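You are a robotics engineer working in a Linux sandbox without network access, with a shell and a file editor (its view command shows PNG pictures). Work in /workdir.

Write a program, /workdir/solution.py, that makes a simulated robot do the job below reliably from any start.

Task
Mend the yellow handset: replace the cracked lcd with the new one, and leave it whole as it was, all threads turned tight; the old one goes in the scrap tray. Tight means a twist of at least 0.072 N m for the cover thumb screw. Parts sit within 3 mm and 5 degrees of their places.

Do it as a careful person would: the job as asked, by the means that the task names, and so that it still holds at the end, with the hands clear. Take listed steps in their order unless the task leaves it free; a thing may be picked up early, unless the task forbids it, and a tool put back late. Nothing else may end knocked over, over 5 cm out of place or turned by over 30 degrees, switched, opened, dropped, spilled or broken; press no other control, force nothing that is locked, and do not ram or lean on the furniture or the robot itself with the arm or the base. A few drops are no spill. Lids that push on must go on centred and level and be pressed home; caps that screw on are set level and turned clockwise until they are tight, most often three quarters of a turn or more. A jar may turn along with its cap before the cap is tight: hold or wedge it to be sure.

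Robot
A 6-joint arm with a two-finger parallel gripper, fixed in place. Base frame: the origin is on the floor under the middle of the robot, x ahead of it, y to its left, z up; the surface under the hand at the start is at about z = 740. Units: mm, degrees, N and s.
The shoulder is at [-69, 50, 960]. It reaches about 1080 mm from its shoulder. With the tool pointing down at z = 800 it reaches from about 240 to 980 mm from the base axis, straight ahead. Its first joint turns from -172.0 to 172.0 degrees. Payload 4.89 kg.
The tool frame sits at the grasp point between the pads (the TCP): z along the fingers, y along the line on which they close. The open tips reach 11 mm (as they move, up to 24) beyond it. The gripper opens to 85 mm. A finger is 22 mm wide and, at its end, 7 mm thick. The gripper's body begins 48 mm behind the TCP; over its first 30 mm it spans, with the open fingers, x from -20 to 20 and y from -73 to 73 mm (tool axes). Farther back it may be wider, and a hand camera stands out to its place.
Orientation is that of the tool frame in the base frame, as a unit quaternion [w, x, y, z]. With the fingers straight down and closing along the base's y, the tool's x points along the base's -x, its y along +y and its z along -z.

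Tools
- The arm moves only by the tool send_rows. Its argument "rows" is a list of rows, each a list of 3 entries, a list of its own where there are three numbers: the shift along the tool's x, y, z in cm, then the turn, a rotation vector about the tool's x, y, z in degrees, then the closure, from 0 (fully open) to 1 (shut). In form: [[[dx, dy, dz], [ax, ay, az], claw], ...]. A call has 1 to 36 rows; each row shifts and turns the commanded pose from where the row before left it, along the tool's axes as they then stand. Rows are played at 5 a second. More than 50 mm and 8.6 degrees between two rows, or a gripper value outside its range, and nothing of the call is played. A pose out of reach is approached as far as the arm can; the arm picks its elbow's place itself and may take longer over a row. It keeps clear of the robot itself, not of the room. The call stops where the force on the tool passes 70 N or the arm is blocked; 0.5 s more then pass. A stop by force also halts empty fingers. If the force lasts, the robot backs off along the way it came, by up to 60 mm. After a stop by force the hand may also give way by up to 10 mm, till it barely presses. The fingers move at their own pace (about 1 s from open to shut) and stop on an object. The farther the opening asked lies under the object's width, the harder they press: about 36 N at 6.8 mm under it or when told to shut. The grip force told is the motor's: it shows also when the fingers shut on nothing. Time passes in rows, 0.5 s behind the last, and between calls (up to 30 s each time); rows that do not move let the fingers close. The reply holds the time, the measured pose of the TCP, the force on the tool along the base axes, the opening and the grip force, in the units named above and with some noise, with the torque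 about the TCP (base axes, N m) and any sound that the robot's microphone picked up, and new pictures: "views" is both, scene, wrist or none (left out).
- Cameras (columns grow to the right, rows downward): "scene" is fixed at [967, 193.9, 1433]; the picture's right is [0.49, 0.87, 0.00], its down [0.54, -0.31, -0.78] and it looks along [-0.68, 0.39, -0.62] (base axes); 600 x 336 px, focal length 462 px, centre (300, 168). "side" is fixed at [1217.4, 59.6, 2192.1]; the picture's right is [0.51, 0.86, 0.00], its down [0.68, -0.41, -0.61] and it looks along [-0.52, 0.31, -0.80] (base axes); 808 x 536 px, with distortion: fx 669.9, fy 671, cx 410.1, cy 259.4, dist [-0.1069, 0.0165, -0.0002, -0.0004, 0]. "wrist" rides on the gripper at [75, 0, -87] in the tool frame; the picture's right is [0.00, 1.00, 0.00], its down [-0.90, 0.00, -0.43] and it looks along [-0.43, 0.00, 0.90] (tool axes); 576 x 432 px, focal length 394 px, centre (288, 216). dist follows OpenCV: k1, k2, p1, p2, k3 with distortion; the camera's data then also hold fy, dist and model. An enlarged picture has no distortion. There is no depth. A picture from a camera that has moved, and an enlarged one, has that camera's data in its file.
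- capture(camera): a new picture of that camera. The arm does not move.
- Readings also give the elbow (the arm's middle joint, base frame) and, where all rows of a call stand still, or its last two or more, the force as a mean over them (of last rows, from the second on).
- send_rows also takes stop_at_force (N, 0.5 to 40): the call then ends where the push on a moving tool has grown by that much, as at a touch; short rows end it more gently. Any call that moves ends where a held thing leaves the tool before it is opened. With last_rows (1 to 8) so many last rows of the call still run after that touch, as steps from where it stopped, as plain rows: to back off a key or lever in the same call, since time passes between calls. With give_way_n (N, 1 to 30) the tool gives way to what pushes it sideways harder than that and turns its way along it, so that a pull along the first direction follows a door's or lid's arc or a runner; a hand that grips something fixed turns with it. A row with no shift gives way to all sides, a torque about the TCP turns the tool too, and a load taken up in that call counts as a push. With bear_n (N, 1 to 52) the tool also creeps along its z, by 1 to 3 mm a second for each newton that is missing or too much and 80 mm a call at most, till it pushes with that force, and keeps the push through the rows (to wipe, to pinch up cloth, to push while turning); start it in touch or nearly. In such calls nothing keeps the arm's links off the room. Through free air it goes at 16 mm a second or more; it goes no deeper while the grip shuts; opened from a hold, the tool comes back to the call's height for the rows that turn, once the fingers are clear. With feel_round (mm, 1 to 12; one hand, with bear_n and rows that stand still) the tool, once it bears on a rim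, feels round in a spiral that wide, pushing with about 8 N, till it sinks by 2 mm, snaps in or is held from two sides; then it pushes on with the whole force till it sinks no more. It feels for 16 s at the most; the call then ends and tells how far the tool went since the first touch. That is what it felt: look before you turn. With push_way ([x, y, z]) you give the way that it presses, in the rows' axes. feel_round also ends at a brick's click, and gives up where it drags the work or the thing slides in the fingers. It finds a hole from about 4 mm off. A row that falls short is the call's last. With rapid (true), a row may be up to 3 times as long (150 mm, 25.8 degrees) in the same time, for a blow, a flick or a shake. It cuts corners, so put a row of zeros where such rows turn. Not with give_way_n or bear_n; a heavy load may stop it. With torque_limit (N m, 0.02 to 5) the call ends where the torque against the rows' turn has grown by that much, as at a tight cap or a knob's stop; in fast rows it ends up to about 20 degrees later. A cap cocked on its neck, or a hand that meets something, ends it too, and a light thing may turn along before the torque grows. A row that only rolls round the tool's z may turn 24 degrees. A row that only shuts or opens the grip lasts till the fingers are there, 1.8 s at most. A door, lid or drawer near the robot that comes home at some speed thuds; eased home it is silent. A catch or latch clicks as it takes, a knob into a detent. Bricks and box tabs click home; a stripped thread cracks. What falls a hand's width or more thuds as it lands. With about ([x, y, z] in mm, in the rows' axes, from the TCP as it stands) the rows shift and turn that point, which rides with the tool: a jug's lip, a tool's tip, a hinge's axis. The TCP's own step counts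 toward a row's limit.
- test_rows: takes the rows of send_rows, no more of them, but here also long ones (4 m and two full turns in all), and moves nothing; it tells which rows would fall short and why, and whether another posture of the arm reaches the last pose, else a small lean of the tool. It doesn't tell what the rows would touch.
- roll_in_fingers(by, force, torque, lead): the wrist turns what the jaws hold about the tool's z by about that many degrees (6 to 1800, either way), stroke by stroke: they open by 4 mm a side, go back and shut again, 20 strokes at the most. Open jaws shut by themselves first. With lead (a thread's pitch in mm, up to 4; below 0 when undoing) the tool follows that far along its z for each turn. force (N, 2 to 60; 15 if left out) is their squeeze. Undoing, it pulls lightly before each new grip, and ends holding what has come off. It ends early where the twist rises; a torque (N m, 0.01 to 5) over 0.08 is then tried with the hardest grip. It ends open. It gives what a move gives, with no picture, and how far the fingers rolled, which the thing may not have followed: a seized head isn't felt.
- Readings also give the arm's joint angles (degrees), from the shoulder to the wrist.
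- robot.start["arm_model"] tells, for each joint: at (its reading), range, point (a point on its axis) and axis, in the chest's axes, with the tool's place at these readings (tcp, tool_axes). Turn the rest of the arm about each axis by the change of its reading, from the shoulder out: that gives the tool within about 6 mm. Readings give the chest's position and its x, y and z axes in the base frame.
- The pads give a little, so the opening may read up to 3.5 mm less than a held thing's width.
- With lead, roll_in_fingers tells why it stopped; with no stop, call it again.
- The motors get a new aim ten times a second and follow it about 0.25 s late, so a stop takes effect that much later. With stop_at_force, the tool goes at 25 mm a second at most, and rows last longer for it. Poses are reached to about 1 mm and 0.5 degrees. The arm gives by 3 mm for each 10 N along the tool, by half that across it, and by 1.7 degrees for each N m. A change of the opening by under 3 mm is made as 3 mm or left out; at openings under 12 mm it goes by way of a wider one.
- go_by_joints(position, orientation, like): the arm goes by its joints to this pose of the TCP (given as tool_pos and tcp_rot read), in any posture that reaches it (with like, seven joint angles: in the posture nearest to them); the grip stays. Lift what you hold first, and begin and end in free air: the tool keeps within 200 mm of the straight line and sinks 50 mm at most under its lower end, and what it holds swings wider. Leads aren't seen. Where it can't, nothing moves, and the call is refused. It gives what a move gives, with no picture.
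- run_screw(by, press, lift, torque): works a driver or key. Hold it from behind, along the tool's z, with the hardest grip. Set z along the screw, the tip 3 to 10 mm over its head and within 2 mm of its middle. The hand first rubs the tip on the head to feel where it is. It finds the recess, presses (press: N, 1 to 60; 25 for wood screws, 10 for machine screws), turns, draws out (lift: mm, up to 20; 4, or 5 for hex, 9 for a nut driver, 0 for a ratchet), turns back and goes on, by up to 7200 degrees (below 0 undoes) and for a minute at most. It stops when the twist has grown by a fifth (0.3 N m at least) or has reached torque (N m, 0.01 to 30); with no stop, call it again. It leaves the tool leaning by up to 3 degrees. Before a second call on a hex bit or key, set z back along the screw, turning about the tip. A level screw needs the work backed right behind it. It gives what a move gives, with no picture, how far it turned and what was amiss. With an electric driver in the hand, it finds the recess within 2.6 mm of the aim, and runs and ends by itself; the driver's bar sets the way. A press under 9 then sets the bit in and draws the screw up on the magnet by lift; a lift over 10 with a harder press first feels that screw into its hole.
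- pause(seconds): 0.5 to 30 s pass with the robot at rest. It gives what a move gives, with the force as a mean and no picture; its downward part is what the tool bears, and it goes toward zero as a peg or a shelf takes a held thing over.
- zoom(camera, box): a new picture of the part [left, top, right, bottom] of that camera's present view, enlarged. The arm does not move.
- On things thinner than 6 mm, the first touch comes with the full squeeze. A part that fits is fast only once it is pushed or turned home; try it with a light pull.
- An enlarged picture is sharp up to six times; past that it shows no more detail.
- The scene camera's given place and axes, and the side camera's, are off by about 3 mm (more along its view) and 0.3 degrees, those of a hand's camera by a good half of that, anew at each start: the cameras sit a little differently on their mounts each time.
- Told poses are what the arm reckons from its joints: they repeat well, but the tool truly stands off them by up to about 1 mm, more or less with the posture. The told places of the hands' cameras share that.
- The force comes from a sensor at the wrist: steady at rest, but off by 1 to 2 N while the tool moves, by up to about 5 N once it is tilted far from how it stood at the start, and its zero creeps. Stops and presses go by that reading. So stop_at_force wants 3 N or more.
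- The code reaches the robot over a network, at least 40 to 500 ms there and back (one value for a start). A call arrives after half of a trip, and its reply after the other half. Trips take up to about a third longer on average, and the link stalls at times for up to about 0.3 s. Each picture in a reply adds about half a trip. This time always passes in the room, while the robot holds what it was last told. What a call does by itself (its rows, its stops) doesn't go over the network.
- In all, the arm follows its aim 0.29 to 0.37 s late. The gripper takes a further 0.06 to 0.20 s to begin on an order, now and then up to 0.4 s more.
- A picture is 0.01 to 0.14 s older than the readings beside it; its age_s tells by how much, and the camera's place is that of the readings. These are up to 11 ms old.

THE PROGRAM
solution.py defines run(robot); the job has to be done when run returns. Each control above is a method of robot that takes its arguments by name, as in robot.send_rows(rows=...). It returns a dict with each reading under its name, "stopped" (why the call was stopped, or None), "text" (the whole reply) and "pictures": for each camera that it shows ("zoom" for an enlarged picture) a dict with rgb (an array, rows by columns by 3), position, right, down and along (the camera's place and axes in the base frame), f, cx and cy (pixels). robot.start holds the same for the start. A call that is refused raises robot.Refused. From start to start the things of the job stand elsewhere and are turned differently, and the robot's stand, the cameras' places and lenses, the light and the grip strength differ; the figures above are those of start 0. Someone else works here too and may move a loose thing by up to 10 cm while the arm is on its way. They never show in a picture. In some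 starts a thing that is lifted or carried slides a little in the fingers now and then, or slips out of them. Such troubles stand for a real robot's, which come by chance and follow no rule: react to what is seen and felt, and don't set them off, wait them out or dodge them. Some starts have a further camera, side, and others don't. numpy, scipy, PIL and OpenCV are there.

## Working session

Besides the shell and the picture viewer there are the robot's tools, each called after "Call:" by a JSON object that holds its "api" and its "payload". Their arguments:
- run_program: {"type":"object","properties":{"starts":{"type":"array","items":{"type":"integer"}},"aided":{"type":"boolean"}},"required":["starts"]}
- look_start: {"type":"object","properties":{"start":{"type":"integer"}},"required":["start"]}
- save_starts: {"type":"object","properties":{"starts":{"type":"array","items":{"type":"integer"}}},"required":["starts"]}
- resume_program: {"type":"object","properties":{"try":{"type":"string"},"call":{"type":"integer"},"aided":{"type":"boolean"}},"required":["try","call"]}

Start 0 reads:
t: 0.0
tool_pos: [148.6, 595.5, 1029.6]
tcp_rot: [0.0, 0.0, 1.0, 0.001]
wrist_force: [0.0, 0.0, 0.0]
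torque: [0.0, 0.0, 0.0]
finger_gap: 85.1
finger_force: 0.0
joint angles: [68.7, 14.7, 0.0, 90.1, 104.8, 90.0, 68.7]
elbow: [92.9, 102.9, 1371.0]
chest position: [0.0, 0.1, 960.0]
chest axes: [[1.0, -0.0004, 0.0], [0.0004, 1.0, 0.0], [0.0, 0.0, 1.0]]
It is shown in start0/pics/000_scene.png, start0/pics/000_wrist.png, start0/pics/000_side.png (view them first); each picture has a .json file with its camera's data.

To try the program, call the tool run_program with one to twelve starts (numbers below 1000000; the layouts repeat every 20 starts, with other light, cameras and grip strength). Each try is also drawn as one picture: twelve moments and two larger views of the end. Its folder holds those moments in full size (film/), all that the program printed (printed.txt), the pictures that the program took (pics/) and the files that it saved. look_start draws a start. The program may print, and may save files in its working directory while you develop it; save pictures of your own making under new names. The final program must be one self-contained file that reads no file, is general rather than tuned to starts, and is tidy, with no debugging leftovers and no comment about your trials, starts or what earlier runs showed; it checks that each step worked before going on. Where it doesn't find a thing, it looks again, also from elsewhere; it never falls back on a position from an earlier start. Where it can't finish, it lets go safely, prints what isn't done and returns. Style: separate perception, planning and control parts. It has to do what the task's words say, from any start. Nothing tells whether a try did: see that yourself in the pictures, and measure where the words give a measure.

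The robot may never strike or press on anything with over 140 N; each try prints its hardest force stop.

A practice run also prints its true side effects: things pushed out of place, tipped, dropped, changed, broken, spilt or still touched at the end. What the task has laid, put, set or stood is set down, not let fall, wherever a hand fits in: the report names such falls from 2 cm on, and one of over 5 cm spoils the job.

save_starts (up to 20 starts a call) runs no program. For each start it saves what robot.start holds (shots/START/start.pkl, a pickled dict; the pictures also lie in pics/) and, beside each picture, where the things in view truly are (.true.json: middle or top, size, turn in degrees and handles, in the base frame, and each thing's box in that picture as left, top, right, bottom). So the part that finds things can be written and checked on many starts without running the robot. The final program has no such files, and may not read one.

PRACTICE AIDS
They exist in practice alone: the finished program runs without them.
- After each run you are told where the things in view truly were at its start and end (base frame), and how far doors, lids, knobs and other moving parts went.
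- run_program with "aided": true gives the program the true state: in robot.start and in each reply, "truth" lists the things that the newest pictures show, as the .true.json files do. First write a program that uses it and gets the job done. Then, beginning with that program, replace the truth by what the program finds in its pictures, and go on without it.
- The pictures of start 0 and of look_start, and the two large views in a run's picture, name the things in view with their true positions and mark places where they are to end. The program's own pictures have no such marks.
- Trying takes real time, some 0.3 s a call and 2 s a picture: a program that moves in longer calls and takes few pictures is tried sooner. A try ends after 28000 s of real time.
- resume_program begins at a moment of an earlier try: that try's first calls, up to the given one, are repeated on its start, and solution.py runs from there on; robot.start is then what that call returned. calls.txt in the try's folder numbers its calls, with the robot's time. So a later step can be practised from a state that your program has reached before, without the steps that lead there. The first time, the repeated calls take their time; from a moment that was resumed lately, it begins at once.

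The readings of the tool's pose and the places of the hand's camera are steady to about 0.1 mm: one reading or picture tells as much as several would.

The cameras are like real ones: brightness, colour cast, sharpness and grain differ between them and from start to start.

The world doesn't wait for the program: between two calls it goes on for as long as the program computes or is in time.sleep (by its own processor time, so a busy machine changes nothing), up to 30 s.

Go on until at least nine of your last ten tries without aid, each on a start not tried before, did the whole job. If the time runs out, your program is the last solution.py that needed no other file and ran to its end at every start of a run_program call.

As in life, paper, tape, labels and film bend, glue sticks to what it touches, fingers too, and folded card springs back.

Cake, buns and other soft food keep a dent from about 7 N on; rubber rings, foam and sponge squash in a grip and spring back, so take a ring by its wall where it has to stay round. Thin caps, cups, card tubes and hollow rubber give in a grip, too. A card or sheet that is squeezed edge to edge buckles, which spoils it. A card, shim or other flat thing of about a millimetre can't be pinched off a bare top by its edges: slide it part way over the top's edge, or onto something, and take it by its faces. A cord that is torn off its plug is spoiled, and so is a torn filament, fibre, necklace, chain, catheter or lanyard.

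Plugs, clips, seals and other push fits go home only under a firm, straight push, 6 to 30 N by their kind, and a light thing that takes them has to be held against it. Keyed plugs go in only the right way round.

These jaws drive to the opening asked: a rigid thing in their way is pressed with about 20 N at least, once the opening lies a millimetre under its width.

```bash
cd /workdir; ls -laR . | head -50; cat start0/pics/*.json; python3 -c "import sys, numpy, scipy, cv2; print(sys.version, numpy.__version__, scipy.__version__, cv2.__version__)"; nproc; free -g
```

```text
.:
total 16
drwxr-xr-x  4 agent agent 4096 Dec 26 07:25 .
drwxr-xr-x 22 root  root  4096 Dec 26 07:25 ..
drwxr-xr-x  2 agent agent 4096 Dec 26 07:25 pics
drwxr-xr-x  3 agent agent 4096 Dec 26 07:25 start0

./pics:
total 8
drwxr-xr-x 2 agent agent 4096 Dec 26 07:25 .
drwxr-xr-x 4 agent agent 4096 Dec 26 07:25 ..

./start0:
total 12
drwxr-xr-x 3 agent agent 4096 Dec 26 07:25 .
drwxr-xr-x 4 agent agent 4096 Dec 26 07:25 ..
drwxr-xr-x 2 agent agent 4096 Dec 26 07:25 pics

./start0/pics:
total 1104
drwxr-xr-x 2 agent agent   4096 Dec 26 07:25 .
drwxr-xr-x 3 agent agent   4096 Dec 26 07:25 ..
-rw-r--r-- 1 agent agent    194 Jan  1  1970 000_scene.json
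-rw-r--r-- 1 agent agent 247040 Jan  1  1970 000_scene.png
-rw-r--r-- 1 agent agent    271 Jan  1  1970 000_side.json
-rw-r--r-- 1 agent agent 588853 Jan  1  1970 000_side.png
-rw-r--r-- 1 agent agent    190 Jan  1  1970 000_wrist.json
-rw-r--r-- 1 agent agent 266602 Jan  1  1970 000_wrist.png
{"position": [967.0, 193.9, 1433.0], "right": [0.4924, 0.8704, 0.0], "down": [0.541, -0.3061, -0.7834], "along": [-0.6818, 0.3857, -0.6216], "f": 461.6, "cx": 300.0, "cy": 168.0, "age_s": 0.071}{"position": [1217.4, 59.6, 2192.1], "right": [0.5143, 0.8576, 0.0], "down": [0.682, -0.409, -0.6064], "along": [-0.52, 0.3118, -0.7952], "f": 669.9, "cx": 410.1, "cy": 259.4, "fy": 671.0, "dist": [-0.1069, 0.0165, -0.0002, -0.0004, 0], "model": "radial", "age_s": 0.083}{"position": [72.9, 594.4, 1117.5], "right": [0.0, 1.0, -0.0003], "down": [0.9025, 0.0001, 0.4305], "along": [0.4305, -0.0002, -0.9025], "f": 394.4, "cx": 288.0, "cy": 216.0, "age_s": 0.051}3.13.15 (main, Aug  5 2026, 12:25:43) [GCC 15.3.0] 2.3.5 1.16.1 4.12.0
2
               total        used        free      shared  buff/cache   available
Mem:               3           0           3           0           0           3
Swap:              0           0           0
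```

View /workdir/start0/pics/000_scene.png

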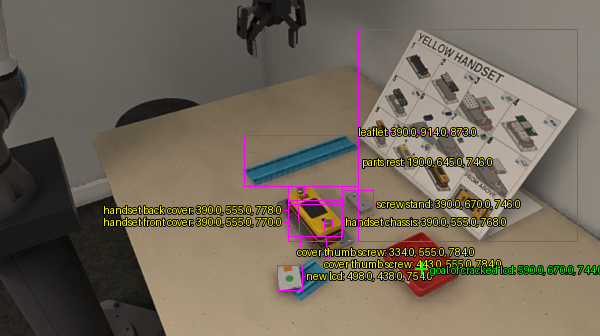

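View /workdir/start0/pics/000_wrist.png

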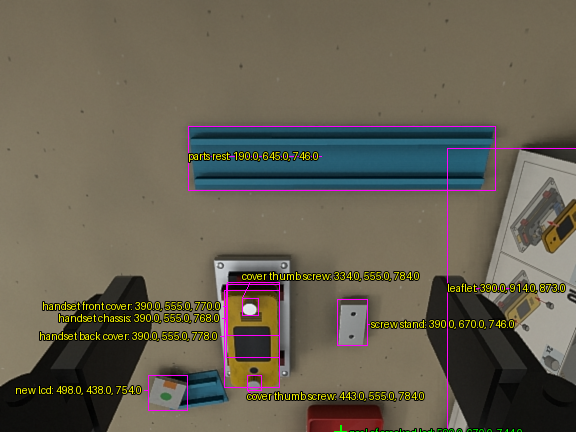

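View /workdir/start0/pics/000_side.png

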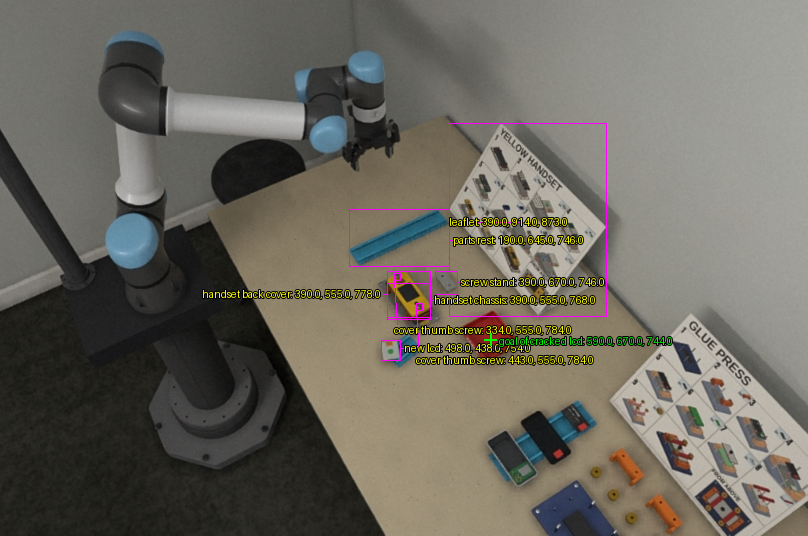

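Call:
{"api": "save_starts", "payload": {"starts": [0,1,2,3,4,5,6,7,8,9,10,11,12,13,14,15,16,17,18,19]}}

```text
shots/0: start.pkl, pics/000_scene.true.json, pics/000_wrist.true.json, pics/000_side.true.json
shots/1: start.pkl, pics/000_scene.true.json, pics/000_wrist.true.json, pics/000_side.true.json
shots/2: start.pkl, pics/000_scene.true.json, pics/000_wrist.true.json, pics/000_side.true.json
shots/3: start.pkl, pics/000_scene.true.json, pics/000_wrist.true.json, pics/000_side.true.json
shots/4: start.pkl, pics/000_scene.true.json, pics/000_wrist.true.json, pics/000_side.true.json
shots/5: start.pkl, pics/000_scene.true.json, pics/000_wrist.true.json, pics/000_side.true.json
shots/6: start.pkl, pics/000_scene.true.json, pics/000_wrist.true.json, pics/000_side.true.json
shots/7: start.pkl, pics/000_scene.true.json, pics/000_wrist.true.json, pics/000_side.true.json
shots/8: start.pkl, pics/000_scene.true.json, pics/000_wrist.true.json, pics/000_side.true.json
shots/9: start.pkl, pics/000_scene.true.json, pics/000_wrist.true.json, pics/000_side.true.json
shots/10: start.pkl, pics/000_scene.true.json, pics/000_wrist.true.json, pics/000_side.true.json
shots/11: start.pkl, pics/000_scene.true.json, pics/000_wrist.true.json, pics/000_side.true.json
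shots/12: start.pkl, pics/000_scene.true.json, pics/000_wrist.true.json, pics/000_side.true.json
shots/13: start.pkl, pics/000_scene.true.json, pics/000_wrist.true.json, pics/000_side.true.json
shots/14: start.pkl, pics/000_scene.true.json, pics/000_wrist.true.json, pics/000_side.true.json
shots/15: start.pkl, pics/000_scene.true.json, pics/000_wrist.true.json, pics/000_side.true.json
shots/16: start.pkl, pics/000_scene.true.json, pics/000_wrist.true.json, pics/000_side.true.json
shots/17: start.pkl, pics/000_scene.true.json, pics/000_wrist.true.json, pics/000_side.true.json
shots/18: start.pkl, pics/000_scene.true.json, pics/000_wrist.true.json, pics/000_side.true.json
shots/19: start.pkl, pics/000_scene.true.json, pics/000_wrist.true.json, pics/000_side.true.json
```

```bash
cd /workdir; ls -R shots | head -30; cat shots/0/pics/*.true.json
```

```text
shots:
0
1
10
11
12
13
14
15
16
17
18
19
2
3
4
5
6
7
8
9

shots/0:
pics
start.pkl

shots/0/pics:
000_scene.json
000_scene.png
000_scene.true.json
{"time_s": 0.0, "things": [{"name": "new lcd", "centre": [498.0, 438.0, 754.0], "size": [47.0, 40.0, 5.0], "yaw": 159.0, "tilt": 0, "foot_top_z": [752.0, 757.0], "box": [277, 265, 302, 290]}, {"name": "handset chassis", "centre": [390.0, 555.0, 768.0], "size": [132.0, 56.0, 14.0], "yaw": 0.0, "tilt": 0, "foot_top_z": [761.0, 775.0], "box": [288, 200, 341, 241]}, {"name": "handset back cover", "centre": [390.0, 555.0, 778.0], "size": [132.0, 56.0, 11.0], "yaw": 0.0, "tilt": 0, "foot_top_z": [772.0, 783.0], "box": [288, 186, 342, 236]}, {"name": "handset front cover", "centre": [390.0, 555.0, 770.0], "size": [132.0, 56.0, 23.0], "yaw": 0.0, "tilt": 0, "foot_top_z": [758.0, 781.0], "box": [288, 204, 341, 241]}, {"name": "cover thumb screw", "centre": [334.0, 555.0, 784.0], "size":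 [15.0, 15.0, 16.0], "yaw": 0.0, "tilt": 0, "foot_top_z": [776.0, 792.0], "box": [297, 187, 304, 195]}, {"name": "cover thumb screw", "centre": [443.0, 555.0, 784.0], "size": [15.0, 15.0, 16.0], "yaw": 0.0, "tilt": 0, "foot_top_z": [776.0, 792.0], "box": [324, 219, 332, 227]}, {"name": "scrap", "top": [590.0, 670.0, 744.0], "size": [104.0, 94.0], "yaw": 0.0}, {"name": "parts rest", "centre": [190.0, 645.0, 746.0], "size": [64.0, 290.0, 12.0], "yaw": 0.0, "tilt": 0, "foot_top_z": [740.0, 752.0], "box": [244, 135, 358, 186]}, {"name": "screw stand", "centre": [390.0, 670.0, 746.0], "size": [60.0, 30.0, 12.0], "yaw": 0.0, "tilt": 0, "foot_top_z": [740.0, 752.0], "box": [345, 190, 373, 215]}, {"name": "leaflet", "centre": [390.0, 914.0, 873.0], "size": [420.0, 193.0, 265.0], "yaw": 0.0, "tilt": 0, "foot_top_z": [740.0, 1005.0], "box": [358, 29, 577, 241]}]}{"time_s": 0.0, "things": [{"name": "new lcd", "centre": [498.0, 438.0, 754.0], "size": [47.0, 40.0, 5.0], "yaw": 159.0, "tilt": 0, "foot_top_z": [752.0, 757.0], "box": [381, 340, 400, 360]}, {"name": "handset chassis", "centre": [390.0, 555.0, 768.0], "size": [132.0, 56.0, 14.0], "yaw": 0.0, "tilt": 0, "foot_top_z": [761.0, 775.0], "box": [387, 283, 430, 319]}, {"name": "handset back cover", "centre": [390.0, 555.0, 778.0], "size": [132.0, 56.0, 11.0], "yaw": 0.0, "tilt": 0, "foot_top_z": [772.0, 783.0], "box": [387, 271, 430, 317]}, {"name": "handset front cover", "centre": [390.0, 555.0, 770.0], "size": [132.0, 56.0, 23.0], "yaw": 0.0, "tilt": 0, "foot_top_z": [758.0, 781.0]}, {"name": "cover thumb screw", "centre": [334.0, 555.0, 784.0], "size": [15.0, 15.0, 16.0], "yaw": 0.0, "tilt": 0, "foot_top_z": [776.0, 792.0], "box": [394, 273, 400, 280]}, {"name": "cover thumb screw", "centre": [443.0, 555.0, 784.0], "size": [15.0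, 15.0, 16.0], "yaw": 0.0, "tilt": 0, "foot_top_z": [776.0, 792.0], "box": [416, 303, 422, 310]}, {"name": "scrap", "top": [590.0, 670.0, 744.0], "size": [104.0, 94.0], "yaw": 0.0}, {"name": "parts rest", "centre": [190.0, 645.0, 746.0], "size": [64.0, 290.0, 12.0], "yaw": 0.0, "tilt": 0, "foot_top_z": [740.0, 752.0], "box": [349, 209, 449, 266]}, {"name": "screw stand", "centre": [390.0, 670.0, 746.0], "size": [60.0, 30.0, 12.0], "yaw": 0.0, "tilt": 0, "foot_top_z": [740.0, 752.0], "box": [435, 271, 457, 294]}, {"name": "leaflet", "centre": [390.0, 914.0, 873.0], "size": [420.0, 193.0, 265.0], "yaw": 0.0, "tilt": 0, "foot_top_z": [740.0, 1005.0], "box": [449, 123, 606, 316]}]}{"time_s": 0.0, "things": [{"name": "new lcd", "centre": [498.0, 438.0, 754.0], "size": [47.0, 40.0, 5.0], "yaw": 159.0, "tilt": 0, "foot_top_z": [752.0, 757.0], "box": [148, 375, 187, 410]}, {"name": "handset chassis", "centre": [390.0, 555.0, 768.0], "size": [132.0, 56.0, 14.0], "yaw": 0.0, "tilt": 0, "foot_top_z": [761.0, 775.0], "box": [226, 284, 279, 357]}, {"name": "handset back cover", "centre": [390.0, 555.0, 778.0], "size": [132.0, 56.0, 11.0], "yaw": 0.0, "tilt": 0, "foot_top_z": [772.0, 783.0], "box": [224, 290, 279, 387]}, {"name": "handset front cover", "centre": [390.0, 555.0, 770.0], "size": [132.0, 56.0, 23.0], "yaw": 0.0, "tilt": 0, "foot_top_z": [758.0, 781.0], "box": [227, 282, 279, 335]}, {"name": "cover thumb screw", "centre": [334.0, 555.0, 784.0], "size": [15.0, 15.0, 16.0], "yaw": 0.0, "tilt": 0, "foot_top_z": [776.0, 792.0], "box": [242, 298, 258, 315]}, {"name": "cover thumb screw", "centre": [443.0, 555.0, 784.0], "size": [15.0, 15.0, 16.0], "yaw": 0.0, "tilt": 0, "foot_top_z": [776.0, 792.0], "box": [247, 375, 261, 390]}, {"name": "scrap", "top": [590.0, 670.0, 744.0], "size":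 [104.0, 94.0], "yaw": 0.0}, {"name": "parts rest", "centre": [190.0, 645.0, 746.0], "size": [64.0, 290.0, 12.0], "yaw": 0.0, "tilt": 0, "foot_top_z": [740.0, 752.0], "box": [188, 126, 495, 190]}, {"name": "screw stand", "centre": [390.0, 670.0, 746.0], "size": [60.0, 30.0, 12.0], "yaw": 0.0, "tilt": 0, "foot_top_z": [740.0, 752.0], "box": [337, 299, 367, 345]}, {"name": "leaflet", "centre": [390.0, 914.0, 873.0], "size": [420.0, 193.0, 265.0], "yaw": 0.0, "tilt": 0, "foot_top_z": [740.0, 1005.0], "box": [447, 148, 576, 432]}]}
```

```bash
cd /workdir; cat > /tmp/a.py <<'E'
import json,pickle,glob,numpy as np
for s in range(20):
    st=pickle.load(open(f'shots/{s}/start.pkl','rb'))
    if s==0:
        for k,v in st.items():
            if k!='pictures': print(k,v)
        for k,v in st['pictures'].items(): print(k,{a:b for a,b in v.items() if a!='rgb'})
    th={}
    for f in glob.glob(f'shots/{s}/pics/*.true.json'):
        for t in json.load(open(f))['things']:
            th[(t['name'],tuple(t.get('centre',t.get('top'))))]=t
    print('---',s,st['tool_pos'],st['tcp_rot'],list(st['pictures']), st['pictures']['scene']['position'], st['pictures']['scene']['f'], st['pictures']['wrist']['f'])
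    for k,t in sorted(th.items()):
        print('   ',t['name'],k[1],t['size'],t['yaw'],t.get('foot_top_z'))
E
python3 /tmp/a.py
```

```text
stopped None
text t: 0.0
tool_pos: [148.6, 595.5, 1029.6]
tcp_rot: [0.0, 0.0, 1.0, 0.001]
wrist_force: [0.0, 0.0, 0.0]
torque: [0.0, 0.0, 0.0]
finger_gap: 85.1
finger_force: 0.0
joint angles: [68.7, 14.7, 0.0, 90.1, 104.8, 90.0, 68.7]
elbow: [92.9, 102.9, 1371.0]
chest position: [0.0, 0.1, 960.0]
chest axes: [[1.0, -0.0004, 0.0], [0.0004, 1.0, 0.0], [0.0, 0.0, 1.0]]
t 0.0
tool_pos [148.6, 595.5, 1029.6]
tcp_rot [0.0, 0.0, 1.0, 0.001]
wrist_force [0.0, 0.0, 0.0]
torque [0.0, 0.0, 0.0]
finger_gap 85.1
finger_force 0.0
joint angles [68.7, 14.7, 0.0, 90.1, 104.8, 90.0, 68.7]
elbow [92.9, 102.9, 1371.0]
chest position [0.0, 0.1, 960.0]
chest axes [[1.0, -0.0004, 0.0], [0.0004, 1.0, 0.0], [0.0, 0.0, 1.0]]
arm_model {'at': [68.7, 14.66, 0.0, 90.05, 104.77, 89.97, 68.69], 'range': [[-170.0, 170.0], [-95.0, 112.0], [0.0, 0.0], [2.0, 164.0], [-66.0, 273.0], [-170.0, 170.0], [-175.0, 175.0]], 'point': [[60.0, 0.0, 0.0], [-68.6, 50.1, 0.0], [-68.6, 50.1, 0.0], [92.6, 102.8, 411.2], [230.3, 456.0, 311.6], [112.0, 502.2, 311.6], [148.3, 595.4, 211.6]], 'axis': [[0.0, 0.0, 1.0], [-0.9317, 0.3633, 0.0], [0.0, 0.0, 0.0], [-0.9317, 0.3633, 0.0], [0.9317, -0.3633, 0.0], [-0.3633, -0.9317, -0.0009], [-0.0001, 0.001, -1.0]], 'slides': [False, False, False, False, False, False, False], 'tcp': [148.3, 595.6, 69.6], 'tool_axes': [[-1.0, 0.0, 0.0001], [0.0, 1.0, 0.001], [-0.0001, 0.001, -1.0]]}
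scene {'position': array([ 967. ,  193.9, 1433. ]), 'right': array([0.4924, 0.8704, 0.    ]), 'down': array([ 0.541 , -0.3061, -0.7834]), 'along': array([-0.6818,  0.3857, -0.6216]), 'f': 461.6, 'cx': 300.0, 'cy': 168.0, 'age_s': 0.071}
wrist {'position': array([  72.9,  594.4, 1117.5]), 'right': array([ 0.e+00,  1.e+00, -3.e-04]), 'down': array([9.025e-01, 1.000e-04, 4.305e-01]), 'along': array([ 4.305e-01, -2.000e-04, -9.025e-01]), 'f': 394.4, 'cx': 288.0, 'cy': 216.0, 'age_s': 0.051}
side {'position': array([1217.4,   59.6, 2192.1]), 'right': array([0.5143, 0.8576, 0.    ]), 'down': array([ 0.682 , -0.409 , -0.6064]), 'along': array([-0.52  ,  0.3118, -0.7952]), 'f': 669.9, 'cx': 410.1, 'cy': 259.4, 'fy': 671.0, 'dist': array([-0.1069,  0.0165, -0.0002, -0.0004,  0.    ]), 'model': 'radial', 'age_s': 0.083}
--- 0 [148.6, 595.5, 1029.6] [0.0, 0.0, 1.0, 0.001] ['scene', 'wrist', 'side'] [ 967.   193.9 1433. ] 461.6 394.4
    cover thumb screw (334.0, 555.0, 784.0) [15.0, 15.0, 16.0] 0.0 [776.0, 792.0]
    cover thumb screw (443.0, 555.0, 784.0) [15.0, 15.0, 16.0] 0.0 [776.0, 792.0]
    handset back cover (390.0, 555.0, 778.0) [132.0, 56.0, 11.0] 0.0 [772.0, 783.0]
    handset chassis (390.0, 555.0, 768.0) [132.0, 56.0, 14.0] 0.0 [761.0, 775.0]
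    handset front cover (390.0, 555.0, 770.0) [132.0, 56.0, 23.0] 0.0 [758.0, 781.0]
    leaflet (390.0, 914.0, 873.0) [420.0, 193.0, 265.0] 0.0 [740.0, 1005.0]
    new lcd (498.0, 438.0, 754.0) [47.0, 40.0, 5.0] 159.0 [752.0, 757.0]
    parts rest (190.0, 645.0, 746.0) [64.0, 290.0, 12.0] 0.0 [740.0, 752.0]
    scrap (590.0, 670.0, 744.0) [104.0, 94.0] 0.0 None
    screw stand (390.0, 670.0, 746.0) [60.0, 30.0, 12.0] 0.0 [740.0, 752.0]
--- 1 [539.8, 150.9, 987.1] [0.0, 0.0, 1.0, 0.002] ['scene', 'wrist', 'side'] [  37.8  230.2 1607.2] 461.6 394.4
    cover thumb screw (384.0, 555.0, 784.0) [15.0, 15.0, 16.0] 0.0 [776.0, 792.0]
    cover thumb screw (493.0, 555.0, 784.0) [15.0, 15.0, 16.0] 0.0 [776.0, 792.0]
    handset back cover (440.0, 555.0, 778.0) [132.0, 56.0, 11.0] 0.0 [772.0, 783.0]
    handset chassis (440.0, 555.0, 768.0) [132.0, 56.0, 14.0] 0.0 [761.0, 775.0]
    handset front cover (440.0, 555.0, 770.0) [132.0, 56.0, 23.0] 0.0 [758.0, 781.0]
    new lcd (761.0, 580.0, 742.0) [47.0, 40.0, 5.0] 8.0 [740.0, 745.0]
    scrap (640.0, 670.0, 744.0) [104.0, 94.0] 0.0 None
--- 2 [445.6, 330.3, 1049.3] [-0.001, 0.0, 1.0, 0.0] ['scene', 'wrist', 'side'] [  62.   370.6 1550.7] 461.6 394.4
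    cover thumb screw (384.0, 555.0, 784.0) [15.0, 15.0, 16.0] 0.0 [776.0, 792.0]
    cover thumb screw (493.0, 555.0, 784.0) [15.0, 15.0, 16.0] 0.0 [776.0, 792.0]
    handset back cover (440.0, 555.0, 778.0) [132.0, 56.0, 11.0] 0.0 [772.0, 783.0]
    handset chassis (440.0, 555.0, 768.0) [132.0, 56.0, 14.0] 0.0 [761.0, 775.0]
    handset front cover (440.0, 555.0, 770.0) [132.0, 56.0, 23.0] 0.0 [758.0, 781.0]
    new lcd (582.0, 467.0, 754.0) [47.0, 40.0, 5.0] 37.0 [740.0, 768.0]
    parts rest (561.0, 439.0, 746.0) [58.0, 80.0, 12.0] 0.0 [740.0, 752.0]
    scrap (640.0, 670.0, 744.0) [104.0, 94.0] 0.0 None
--- 3 [-175.0, 585.2, 1034.0] [0.0, 0.0, 1.0, 0.0] ['scene', 'wrist', 'side'] [ 595.1  120.1 1399.3] 461.6 394.4
    cover thumb screw (63.0, 793.0, 784.0) [15.0, 15.0, 16.0] -45.0 [776.0, 792.0]
    cover thumb screw (140.0, 716.0, 784.0) [15.0, 15.0, 16.0] -45.0 [776.0, 792.0]
    handset back cover (103.0, 753.0, 778.0) [132.0, 56.0, 11.0] -45.0 [772.0, 783.0]
    handset chassis (103.0, 753.0, 768.0) [132.0, 56.0, 14.0] -45.0 [761.0, 775.0]
    handset front cover (103.0, 753.0, 770.0) [132.0, 56.0, 23.0] -45.0 [758.0, 781.0]
    new lcd (23.0, 630.0, 742.0) [47.0, 40.0, 5.0] -123.0 [740.0, 745.0]
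    scrap (325.0, 693.0, 744.0) [104.0, 94.0] -45.0 None
--- 4 [251.4, 387.3, 994.7] [0.0, 0.0, 1.0, 0.0] ['scene', 'wrist', 'side'] [-309.   258.3 1326.1] 461.6 394.4
    cover thumb screw (284.0, 505.0, 784.0) [15.0, 15.0, 16.0] 0.0 [776.0, 792.0]
    cover thumb screw (393.0, 505.0, 784.0) [15.0, 15.0, 16.0] 0.0 [776.0, 792.0]
    handset back cover (340.0, 505.0, 778.0) [132.0, 56.0, 11.0] 0.0 [772.0, 783.0]
    handset chassis (340.0, 505.0, 768.0) [132.0, 56.0, 14.0] 0.0 [761.0, 775.0]
    handset front cover (340.0, 505.0, 770.0) [132.0, 56.0, 23.0] 0.0 [758.0, 781.0]
    new lcd (419.0, 397.0, 742.0) [47.0, 40.0, 5.0] -50.0 [740.0, 745.0]
    parts rest (140.0, 595.0, 746.0) [64.0, 290.0, 12.0] 0.0 [740.0, 752.0]
    parts rest (530.0, 490.0, 746.0) [58.0, 80.0, 12.0] 0.0 [740.0, 752.0]
    scrap (540.0, 620.0, 744.0) [104.0, 94.0] 0.0 None
    scrap tray (540.0, 620.0, 752.0) [110.0, 100.0, 24.0] 0.0 [740.0, 764.0]
    screw stand (340.0, 620.0, 746.0) [60.0, 30.0, 12.0] 0.0 [740.0, 752.0]
--- 5 [385.3, 327.4, 1060.8] [0.0, 0.0, 1.0, 0.0] ['scene', 'wrist', 'side'] [ 838.9  128.8 1507.9] 461.6 394.4
    cover thumb screw (384.0, 505.0, 784.0) [15.0, 15.0, 16.0] 0.0 [776.0, 792.0]
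    cover thumb screw (493.0, 505.0, 784.0) [15.0, 15.0, 16.0] 0.0 [776.0, 792.0]
    handset back cover (440.0, 505.0, 778.0) [132.0, 56.0, 11.0] 0.0 [772.0, 783.0]
    handset chassis (440.0, 505.0, 768.0) [132.0, 56.0, 14.0] 0.0 [761.0, 775.0]
    handset front cover (440.0, 505.0, 770.0) [132.0, 56.0, 23.0] 0.0 [758.0, 781.0]
    new lcd (592.0, 512.0, 744.0) [47.0, 40.0, 5.0] -97.0 [740.0, 748.0]
    parts rest (240.0, 595.0, 746.0) [64.0, 290.0, 12.0] 0.0 [740.0, 752.0]
    parts rest (636.0, 495.0, 746.0) [58.0, 80.0, 12.0] -8.0 [740.0, 752.0]
    scrap (640.0, 620.0, 744.0) [104.0, 94.0] 0.0 None
    screw stand (440.0, 620.0, 746.0) [60.0, 30.0, 12.0] 0.0 [740.0, 752.0]
--- 6 [158.7, 525.9, 1051.7] [0.0, 0.0, 1.0, 0.0] ['scene', 'wrist', 'side'] [1076.3   63.9 1343.1] 461.6 394.4
    cover thumb screw (434.0, 555.0, 784.0) [15.0, 15.0, 16.0] 0.0 [776.0, 792.0]
    cover thumb screw (543.0, 555.0, 784.0) [15.0, 15.0, 16.0] 0.0 [776.0, 792.0]
    handset back cover (490.0, 555.0, 778.0) [132.0, 56.0, 11.0] 0.0 [772.0, 783.0]
    handset chassis (490.0, 555.0, 768.0) [132.0, 56.0, 14.0] 0.0 [761.0, 775.0]
    handset front cover (490.0, 555.0, 770.0) [132.0, 56.0, 23.0] 0.0 [758.0, 781.0]
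    new lcd (690.0, 469.0, 752.0) [47.0, 40.0, 5.0] 7.0 [740.0, 764.0]
    parts rest (290.0, 645.0, 746.0) [64.0, 290.0, 12.0] 0.0 [740.0, 752.0]
    scrap (690.0, 670.0, 744.0) [104.0, 94.0] 0.0 None
--- 7 [269.4, 437.3, 1033.4] [0.0, 0.0, 1.0, -0.001] ['scene', 'wrist', 'side'] [-242.2  486.  1571.6] 461.6 394.4
    cover thumb screw (184.0, 605.0, 784.0) [15.0, 15.0, 16.0] 0.0 [776.0, 792.0]
    cover thumb screw (293.0, 605.0, 784.0) [15.0, 15.0, 16.0] 0.0 [776.0, 792.0]
    handset back cover (240.0, 605.0, 778.0) [132.0, 56.0, 11.0] 0.0 [772.0, 783.0]
    handset chassis (240.0, 605.0, 768.0) [132.0, 56.0, 14.0] 0.0 [761.0, 775.0]
    handset front cover (240.0, 605.0, 770.0) [132.0, 56.0, 23.0] 0.0 [758.0, 781.0]
    new lcd (404.0, 494.0, 742.0) [47.0, 40.0, 5.0] 77.0 [740.0, 745.0]
    parts rest (430.0, 590.0, 746.0) [58.0, 80.0, 12.0] 0.0 [740.0, 752.0]
    scrap (440.0, 720.0, 744.0) [104.0, 94.0] 0.0 None
    scrap tray (440.0, 720.0, 752.0) [110.0, 100.0, 24.0] 0.0 [740.0, 764.0]
    screw stand (240.0, 720.0, 746.0) [60.0, 30.0, 12.0] 0.0 [740.0, 752.0]
--- 8 [149.5, 462.2, 1024.1] [0.0, 0.0, 1.0, 0.001] ['scene', 'wrist', 'side'] [ 807.8   -2.4 1339. ] 461.6 394.4
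    cover thumb screw (284.0, 505.0, 784.0) [15.0, 15.0, 16.0] 0.0 [776.0, 792.0]
    cover thumb screw (393.0, 505.0, 784.0) [15.0, 15.0, 16.0] 0.0 [776.0, 792.0]
    handset back cover (340.0, 505.0, 778.0) [132.0, 56.0, 11.0] 0.0 [772.0, 783.0]
    handset chassis (340.0, 505.0, 768.0) [132.0, 56.0, 14.0] 0.0 [761.0, 775.0]
    handset front cover (340.0, 505.0, 770.0) [132.0, 56.0, 23.0] 0.0 [758.0, 781.0]
    new lcd (217.0, 520.0, 742.0) [47.0, 40.0, 5.0] 20.0 [740.0, 745.0]
    parts rest (140.0, 595.0, 746.0) [64.0, 290.0, 12.0] 0.0 [740.0, 752.0]
    scrap (540.0, 620.0, 744.0) [104.0, 94.0] 0.0 None
    screw stand (340.0, 620.0, 746.0) [60.0, 30.0, 12.0] 0.0 [740.0, 752.0]
--- 9 [456.7, 391.5, 993.1] [0.001, 0.0, 1.0, 0.0] ['scene', 'wrist', 'side'] [ 421.2  830.  1585.5] 461.6 394.4
    cover thumb screw (605.0, 407.0, 784.0) [15.0, 15.0, 16.0] -90.0 [776.0, 792.0]
    cover thumb screw (605.0, 516.0, 784.0) [15.0, 15.0, 16.0] -90.0 [776.0, 792.0]
    handset back cover (605.0, 460.0, 778.0) [132.0, 56.0, 11.0] -90.0 [772.0, 783.0]
    handset chassis (605.0, 460.0, 768.0) [132.0, 56.0, 14.0] -90.0 [761.0, 775.0]
    handset front cover (605.0, 460.0, 770.0) [132.0, 56.0, 23.0] -90.0 [758.0, 781.0]
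    new lcd (605.0, 192.0, 742.0) [47.0, 40.0, 5.0] -126.0 [740.0, 745.0]
    parts rest (590.0, 270.0, 746.0) [58.0, 80.0, 12.0] -90.0 [740.0, 752.0]
    parts rest (695.0, 660.0, 746.0) [64.0, 290.0, 12.0] -90.0 [740.0, 752.0]
    scrap (497.0, 454.0, 744.0) [104.0, 94.0] 79.0 None
    scrap tray (497.0, 454.0, 752.0) [110.0, 100.0, 24.0] 79.0 [740.0, 764.0]
    screw stand (720.0, 460.0, 746.0) [60.0, 30.0, 12.0] -90.0 [740.0, 752.0]
--- 10 [546.1, 171.6, 1065.4] [0.0, 0.001, 1.0, 0.0] ['scene', 'wrist', 'side'] [  22.1  230.6 1549.5] 461.6 394.4
    cover thumb screw (334.0, 555.0, 784.0) [15.0, 15.0, 16.0] 0.0 [776.0, 792.0]
    cover thumb screw (443.0, 555.0, 784.0) [15.0, 15.0, 16.0] 0.0 [776.0, 792.0]
    handset back cover (390.0, 555.0, 778.0) [132.0, 56.0, 11.0] 0.0 [772.0, 783.0]
    handset chassis (390.0, 555.0, 768.0) [132.0, 56.0, 14.0] 0.0 [761.0, 775.0]
    handset front cover (390.0, 555.0, 770.0) [132.0, 56.0, 23.0] 0.0 [758.0, 781.0]
    new lcd (552.0, 556.0, 744.0) [47.0, 40.0, 5.0] -152.0 [740.0, 748.0]
    scrap (590.0, 670.0, 744.0) [104.0, 94.0] 0.0 None
--- 11 [203.7, 395.5, 1070.7] [0.0, 0.0, 1.0, 0.0] ['scene', 'wrist', 'side'] [ 380.3  339.7 1721.5] 457.0 394.4
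    cover thumb screw (434.0, 505.0, 784.0) [15.0, 15.0, 16.0] 0.0 [776.0, 792.0]
    cover thumb screw (543.0, 505.0, 784.0) [15.0, 15.0, 16.0] 0.0 [776.0, 792.0]
    handset back cover (490.0, 505.0, 778.0) [132.0, 56.0, 11.0] 0.0 [772.0, 783.0]
    handset chassis (490.0, 505.0, 768.0) [132.0, 56.0, 14.0] 0.0 [761.0, 775.0]
    handset front cover (490.0, 505.0, 770.0) [132.0, 56.0, 23.0] 0.0 [758.0, 781.0]
    new lcd (708.0, 478.0, 752.0) [47.0, 40.0, 5.0] 166.0 [740.0, 763.0]
    parts rest (290.0, 595.0, 746.0) [64.0, 290.0, 12.0] 0.0 [740.0, 752.0]
    scrap (690.0, 620.0, 744.0) [104.0, 94.0] 0.0 None
--- 12 [441.3, 339.6, 1011.3] [0.0, 0.0, 1.0, 0.0] ['scene', 'wrist', 'side'] [ -46.6  275.4 1539. ] 461.6 394.4
    cover thumb screw (384.0, 555.0, 784.0) [15.0, 15.0, 16.0] 0.0 [776.0, 792.0]
    cover thumb screw (493.0, 555.0, 784.0) [15.0, 15.0, 16.0] 0.0 [776.0, 792.0]
    handset back cover (440.0, 555.0, 778.0) [132.0, 56.0, 11.0] 0.0 [772.0, 783.0]
    handset chassis (440.0, 555.0, 768.0) [132.0, 56.0, 14.0] 0.0 [761.0, 775.0]
    handset front cover (440.0, 555.0, 770.0) [132.0, 56.0, 23.0] 0.0 [758.0, 781.0]
    new lcd (460.0, 430.0, 742.0) [47.0, 40.0, 5.0] -38.0 [740.0, 745.0]
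    parts rest (630.0, 540.0, 746.0) [58.0, 80.0, 12.0] 0.0 [740.0, 752.0]
    scrap (640.0, 670.0, 744.0) [104.0, 94.0] 0.0 None
    screw stand (440.0, 670.0, 746.0) [60.0, 30.0, 12.0] 0.0 [740.0, 752.0]
--- 13 [550.2, 307.4, 1056.1] [0.0, -0.001, 1.0, 0.0] ['scene', 'wrist', 'side'] [ 950.5  136.5 1492.4] 461.6 394.4
    cover thumb screw (384.0, 505.0, 784.0) [15.0, 15.0, 16.0] 0.0 [776.0, 792.0]
    cover thumb screw (493.0, 505.0, 784.0) [15.0, 15.0, 16.0] 0.0 [776.0, 792.0]
    handset back cover (440.0, 505.0, 778.0) [132.0, 56.0, 11.0] 0.0 [772.0, 783.0]
    handset chassis (440.0, 505.0, 768.0) [132.0, 56.0, 14.0] 0.0 [761.0, 775.0]
    handset front cover (440.0, 505.0, 770.0) [132.0, 56.0, 23.0] 0.0 [758.0, 781.0]
    new lcd (456.0, 446.0, 748.0) [47.0, 40.0, 5.0] 59.0 [740.0, 755.0]
    parts rest (630.0, 490.0, 746.0) [58.0, 80.0, 12.0] 0.0 [740.0, 752.0]
    scrap (640.0, 620.0, 744.0) [104.0, 94.0] 0.0 None
    scrap tray (640.0, 620.0, 752.0) [110.0, 100.0, 24.0] 0.0 [740.0, 764.0]
--- 14 [554.5, 82.0, 1023.9] [0.001, 0.0, 1.0, 0.0] ['scene', 'wrist', 'side'] [-164.3  458.1 1554.7] 461.6 394.4
    cover thumb screw (384.0, 605.0, 784.0) [15.0, 15.0, 16.0] 0.0 [776.0, 792.0]
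    cover thumb screw (493.0, 605.0, 784.0) [15.0, 15.0, 16.0] 0.0 [776.0, 792.0]
    handset back cover (440.0, 605.0, 778.0) [132.0, 56.0, 11.0] 0.0 [772.0, 783.0]
    handset chassis (440.0, 605.0, 768.0) [132.0, 56.0, 14.0] 0.0 [761.0, 775.0]
    handset front cover (440.0, 605.0, 770.0) [132.0, 56.0, 23.0] 0.0 [758.0, 781.0]
    new lcd (557.0, 522.0, 742.0) [47.0, 40.0, 5.0] 18.0 [740.0, 745.0]
    scrap (640.0, 720.0, 744.0) [104.0, 94.0] 0.0 None
--- 15 [634.5, 76.4, 1008.5] [0.0, 0.0, 1.0, 0.0] ['scene', 'wrist', 'side'] [ 222.6 1168.3 1359.7] 448.1 394.4
    cover thumb screw (555.0, 557.0, 784.0) [15.0, 15.0, 16.0] -90.0 [776.0, 792.0]
    cover thumb screw (555.0, 666.0, 784.0) [15.0, 15.0, 16.0] -90.0 [776.0, 792.0]
    end stop (739.0, -152.0, 753.0) [32.0, 76.0, 26.0] 0.0 [740.0, 766.0]
    end stop (739.0, -28.0, 753.0) [32.0, 76.0, 26.0] 0.0 [740.0, 766.0]
    handset back cover (555.0, 610.0, 778.0) [132.0, 56.0, 11.0] -90.0 [772.0, 783.0]
    handset chassis (555.0, 610.0, 768.0) [132.0, 56.0, 14.0] -90.0 [761.0, 775.0]
    handset front cover (555.0, 610.0, 770.0) [132.0, 56.0, 23.0] -90.0 [758.0, 781.0]
    leaflet (914.0, -90.0, 873.0) [420.0, 193.0, 265.0] -90.0 [740.0, 1005.0]
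    new lcd (465.0, 679.0, 742.0) [47.0, 40.0, 5.0] 80.0 [740.0, 745.0]
    open phone body (532.0, 125.0, 755.0) [124.0, 58.0, 6.0] -90.0 [752.0, 758.0]
    parts rest (625.0, 125.0, 746.0) [72.0, 260.0, 12.0] -90.0 [740.0, 752.0]
    replacement screen (628.0, 125.0, 753.0) [124.0, 58.0, 2.0] -90.0 [752.0, 754.0]
    scrap (670.0, 410.0, 744.0) [104.0, 94.0] -90.0 None
    scrap tray (670.0, 410.0, 752.0) [110.0, 100.0, 24.0] -90.0 [740.0, 764.0]
    slim battery (715.0, 125.0, 754.0) [65.0, 36.0, 4.0] -90.0 [752.0, 756.0]
    thumb nut (675.0, 0.0, 747.0) [24.0, 24.0, 14.0] -90.0 [740.0, 754.0]
--- 16 [-76.7, 580.4, 1018.2] [0.0, 0.0, 1.0, 0.001] ['scene', 'wrist', 'side'] [1194.   436.4 1057.5] 459.4 394.4
    cover thumb screw (334.0, 555.0, 784.0) [15.0, 15.0, 16.0] 0.0 [776.0, 792.0]
    cover thumb screw (443.0, 555.0, 784.0) [15.0, 15.0, 16.0] 0.0 [776.0, 792.0]
    handset back cover (390.0, 555.0, 778.0) [132.0, 56.0, 11.0] 0.0 [772.0, 783.0]
    handset chassis (390.0, 555.0, 768.0) [132.0, 56.0, 14.0] 0.0 [761.0, 775.0]
    handset front cover (390.0, 555.0, 770.0) [132.0, 56.0, 23.0] 0.0 [758.0, 781.0]
    new lcd (645.0, 479.0, 749.0) [47.0, 40.0, 5.0] 6.0 [740.0, 758.0]
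    parts rest (190.0, 645.0, 746.0) [64.0, 290.0, 12.0] 0.0 [740.0, 752.0]
    scrap (590.0, 670.0, 744.0) [104.0, 94.0] 0.0 None
--- 17 [234.3, 541.5, 1009.8] [0.001, 0.001, 1.0, 0.0] ['scene', 'wrist', 'side'] [ 825.2  247.4 1536.9] 461.6 394.4
    cover thumb screw (334.0, 555.0, 784.0) [15.0, 15.0, 16.0] 0.0 [776.0, 792.0]
    cover thumb screw (443.0, 555.0, 784.0) [15.0, 15.0, 16.0] 0.0 [776.0, 792.0]
    handset back cover (390.0, 555.0, 778.0) [132.0, 56.0, 11.0] 0.0 [772.0, 783.0]
    handset chassis (390.0, 555.0, 768.0) [132.0, 56.0, 14.0] 0.0 [761.0, 775.0]
    handset front cover (390.0, 555.0, 770.0) [132.0, 56.0, 23.0] 0.0 [758.0, 781.0]
    leaflet (491.0, 862.0, 873.0) [420.0, 193.0, 265.0] -1.0 [740.0, 1005.0]
    new lcd (427.0, 673.0, 752.0) [47.0, 40.0, 5.0] 41.0 [740.0, 763.0]
    parts rest (190.0, 645.0, 746.0) [64.0, 290.0, 12.0] 0.0 [740.0, 752.0]
    parts rest (580.0, 540.0, 746.0) [58.0, 80.0, 12.0] 0.0 [740.0, 752.0]
    scrap (590.0, 670.0, 744.0) [104.0, 94.0] 0.0 None
    screw stand (420.0, 695.0, 746.0) [60.0, 30.0, 12.0] 37.0 [740.0, 752.0]
--- 18 [253.9, 524.8, 1079.5] [0.0, 0.0, 1.0, 0.0] ['scene', 'wrist', 'side'] [1233.8  429.  1123.5] 454.7 394.4
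    cover thumb screw (334.0, 505.0, 784.0) [15.0, 15.0, 16.0] 0.0 [776.0, 792.0]
    cover thumb screw (443.0, 505.0, 784.0) [15.0, 15.0, 16.0] 0.0 [776.0, 792.0]
    handset back cover (390.0, 505.0, 778.0) [132.0, 56.0, 11.0] 0.0 [772.0, 783.0]
    handset chassis (390.0, 505.0, 768.0) [132.0, 56.0, 14.0] 0.0 [761.0, 775.0]
    handset front cover (390.0, 505.0, 770.0) [132.0, 56.0, 23.0] 0.0 [758.0, 781.0]
    new lcd (655.0, 468.0, 742.0) [47.0, 40.0, 5.0] 147.0 [740.0, 745.0]
    parts rest (190.0, 595.0, 746.0) [64.0, 290.0, 12.0] 0.0 [740.0, 752.0]
    scrap (590.0, 620.0, 744.0) [104.0, 94.0] 0.0 None
    screw stand (390.0, 620.0, 746.0) [60.0, 30.0, 12.0] 0.0 [740.0, 752.0]
--- 19 [434.5, 466.0, 1001.3] [0.0, 0.001, 1.0, 0.0] ['scene', 'wrist', 'side'] [-195.3  316.9 1360.7] 461.6 394.4
    cover thumb screw (384.0, 505.0, 784.0) [15.0, 15.0, 16.0] 0.0 [776.0, 792.0]
    cover thumb screw (493.0, 505.0, 784.0) [15.0, 15.0, 16.0] 0.0 [776.0, 792.0]
    handset back cover (440.0, 505.0, 778.0) [132.0, 56.0, 11.0] 0.0 [772.0, 783.0]
    handset chassis (440.0, 505.0, 768.0) [132.0, 56.0, 14.0] 0.0 [761.0, 775.0]
    handset front cover (440.0, 505.0, 770.0) [132.0, 56.0, 23.0] 0.0 [758.0, 781.0]
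    leaflet (429.0, 861.0, 873.0) [420.0, 193.0, 265.0] 1.0 [740.0, 1005.0]
    new lcd (719.0, 419.0, 742.0) [47.0, 40.0, 5.0] 25.0 [740.0, 745.0]
    parts rest (240.0, 595.0, 746.0) [64.0, 290.0, 12.0] 0.0 [740.0, 752.0]
    parts rest (630.0, 490.0, 746.0) [58.0, 80.0, 12.0] 0.0 [740.0, 752.0]
    scrap (640.0, 620.0, 744.0) [104.0, 94.0] 0.0 None
    scrap tray (640.0, 620.0, 752.0) [110.0, 100.0, 24.0] 0.0 [740.0, 764.0]
    screw stand (440.0, 620.0, 746.0) [60.0, 30.0, 12.0] 0.0 [740.0, 752.0]
```

```bash
cd /workdir; mkdir -p dev; cat > /tmp/a.py <<'E'
import json,pickle,glob,numpy as np,cv2
for cam in ['scene','wrist']:
  for g in range(2):
    ims=[]
    for s in range(g*10,g*10+10):
        st=pickle.load(open(f'shots/{s}/start.pkl','rb'))
        im=st['pictures'][cam]['rgb'][:,:,::-1].copy()
        cv2.putText(im,str(s),(5,25),0,0.9,(0,255,255),2)
        ims.append(im)
    ims+= [np.zeros_like(ims[0])]*2
    m=np.vstack([np.hstack(ims[i*3:i*3+3]) for i in range(4)])
    cv2.imwrite(f'dev/m_{cam}{g}.png',m)
E
python3 /tmp/a.py
```

```text
(no output)
```

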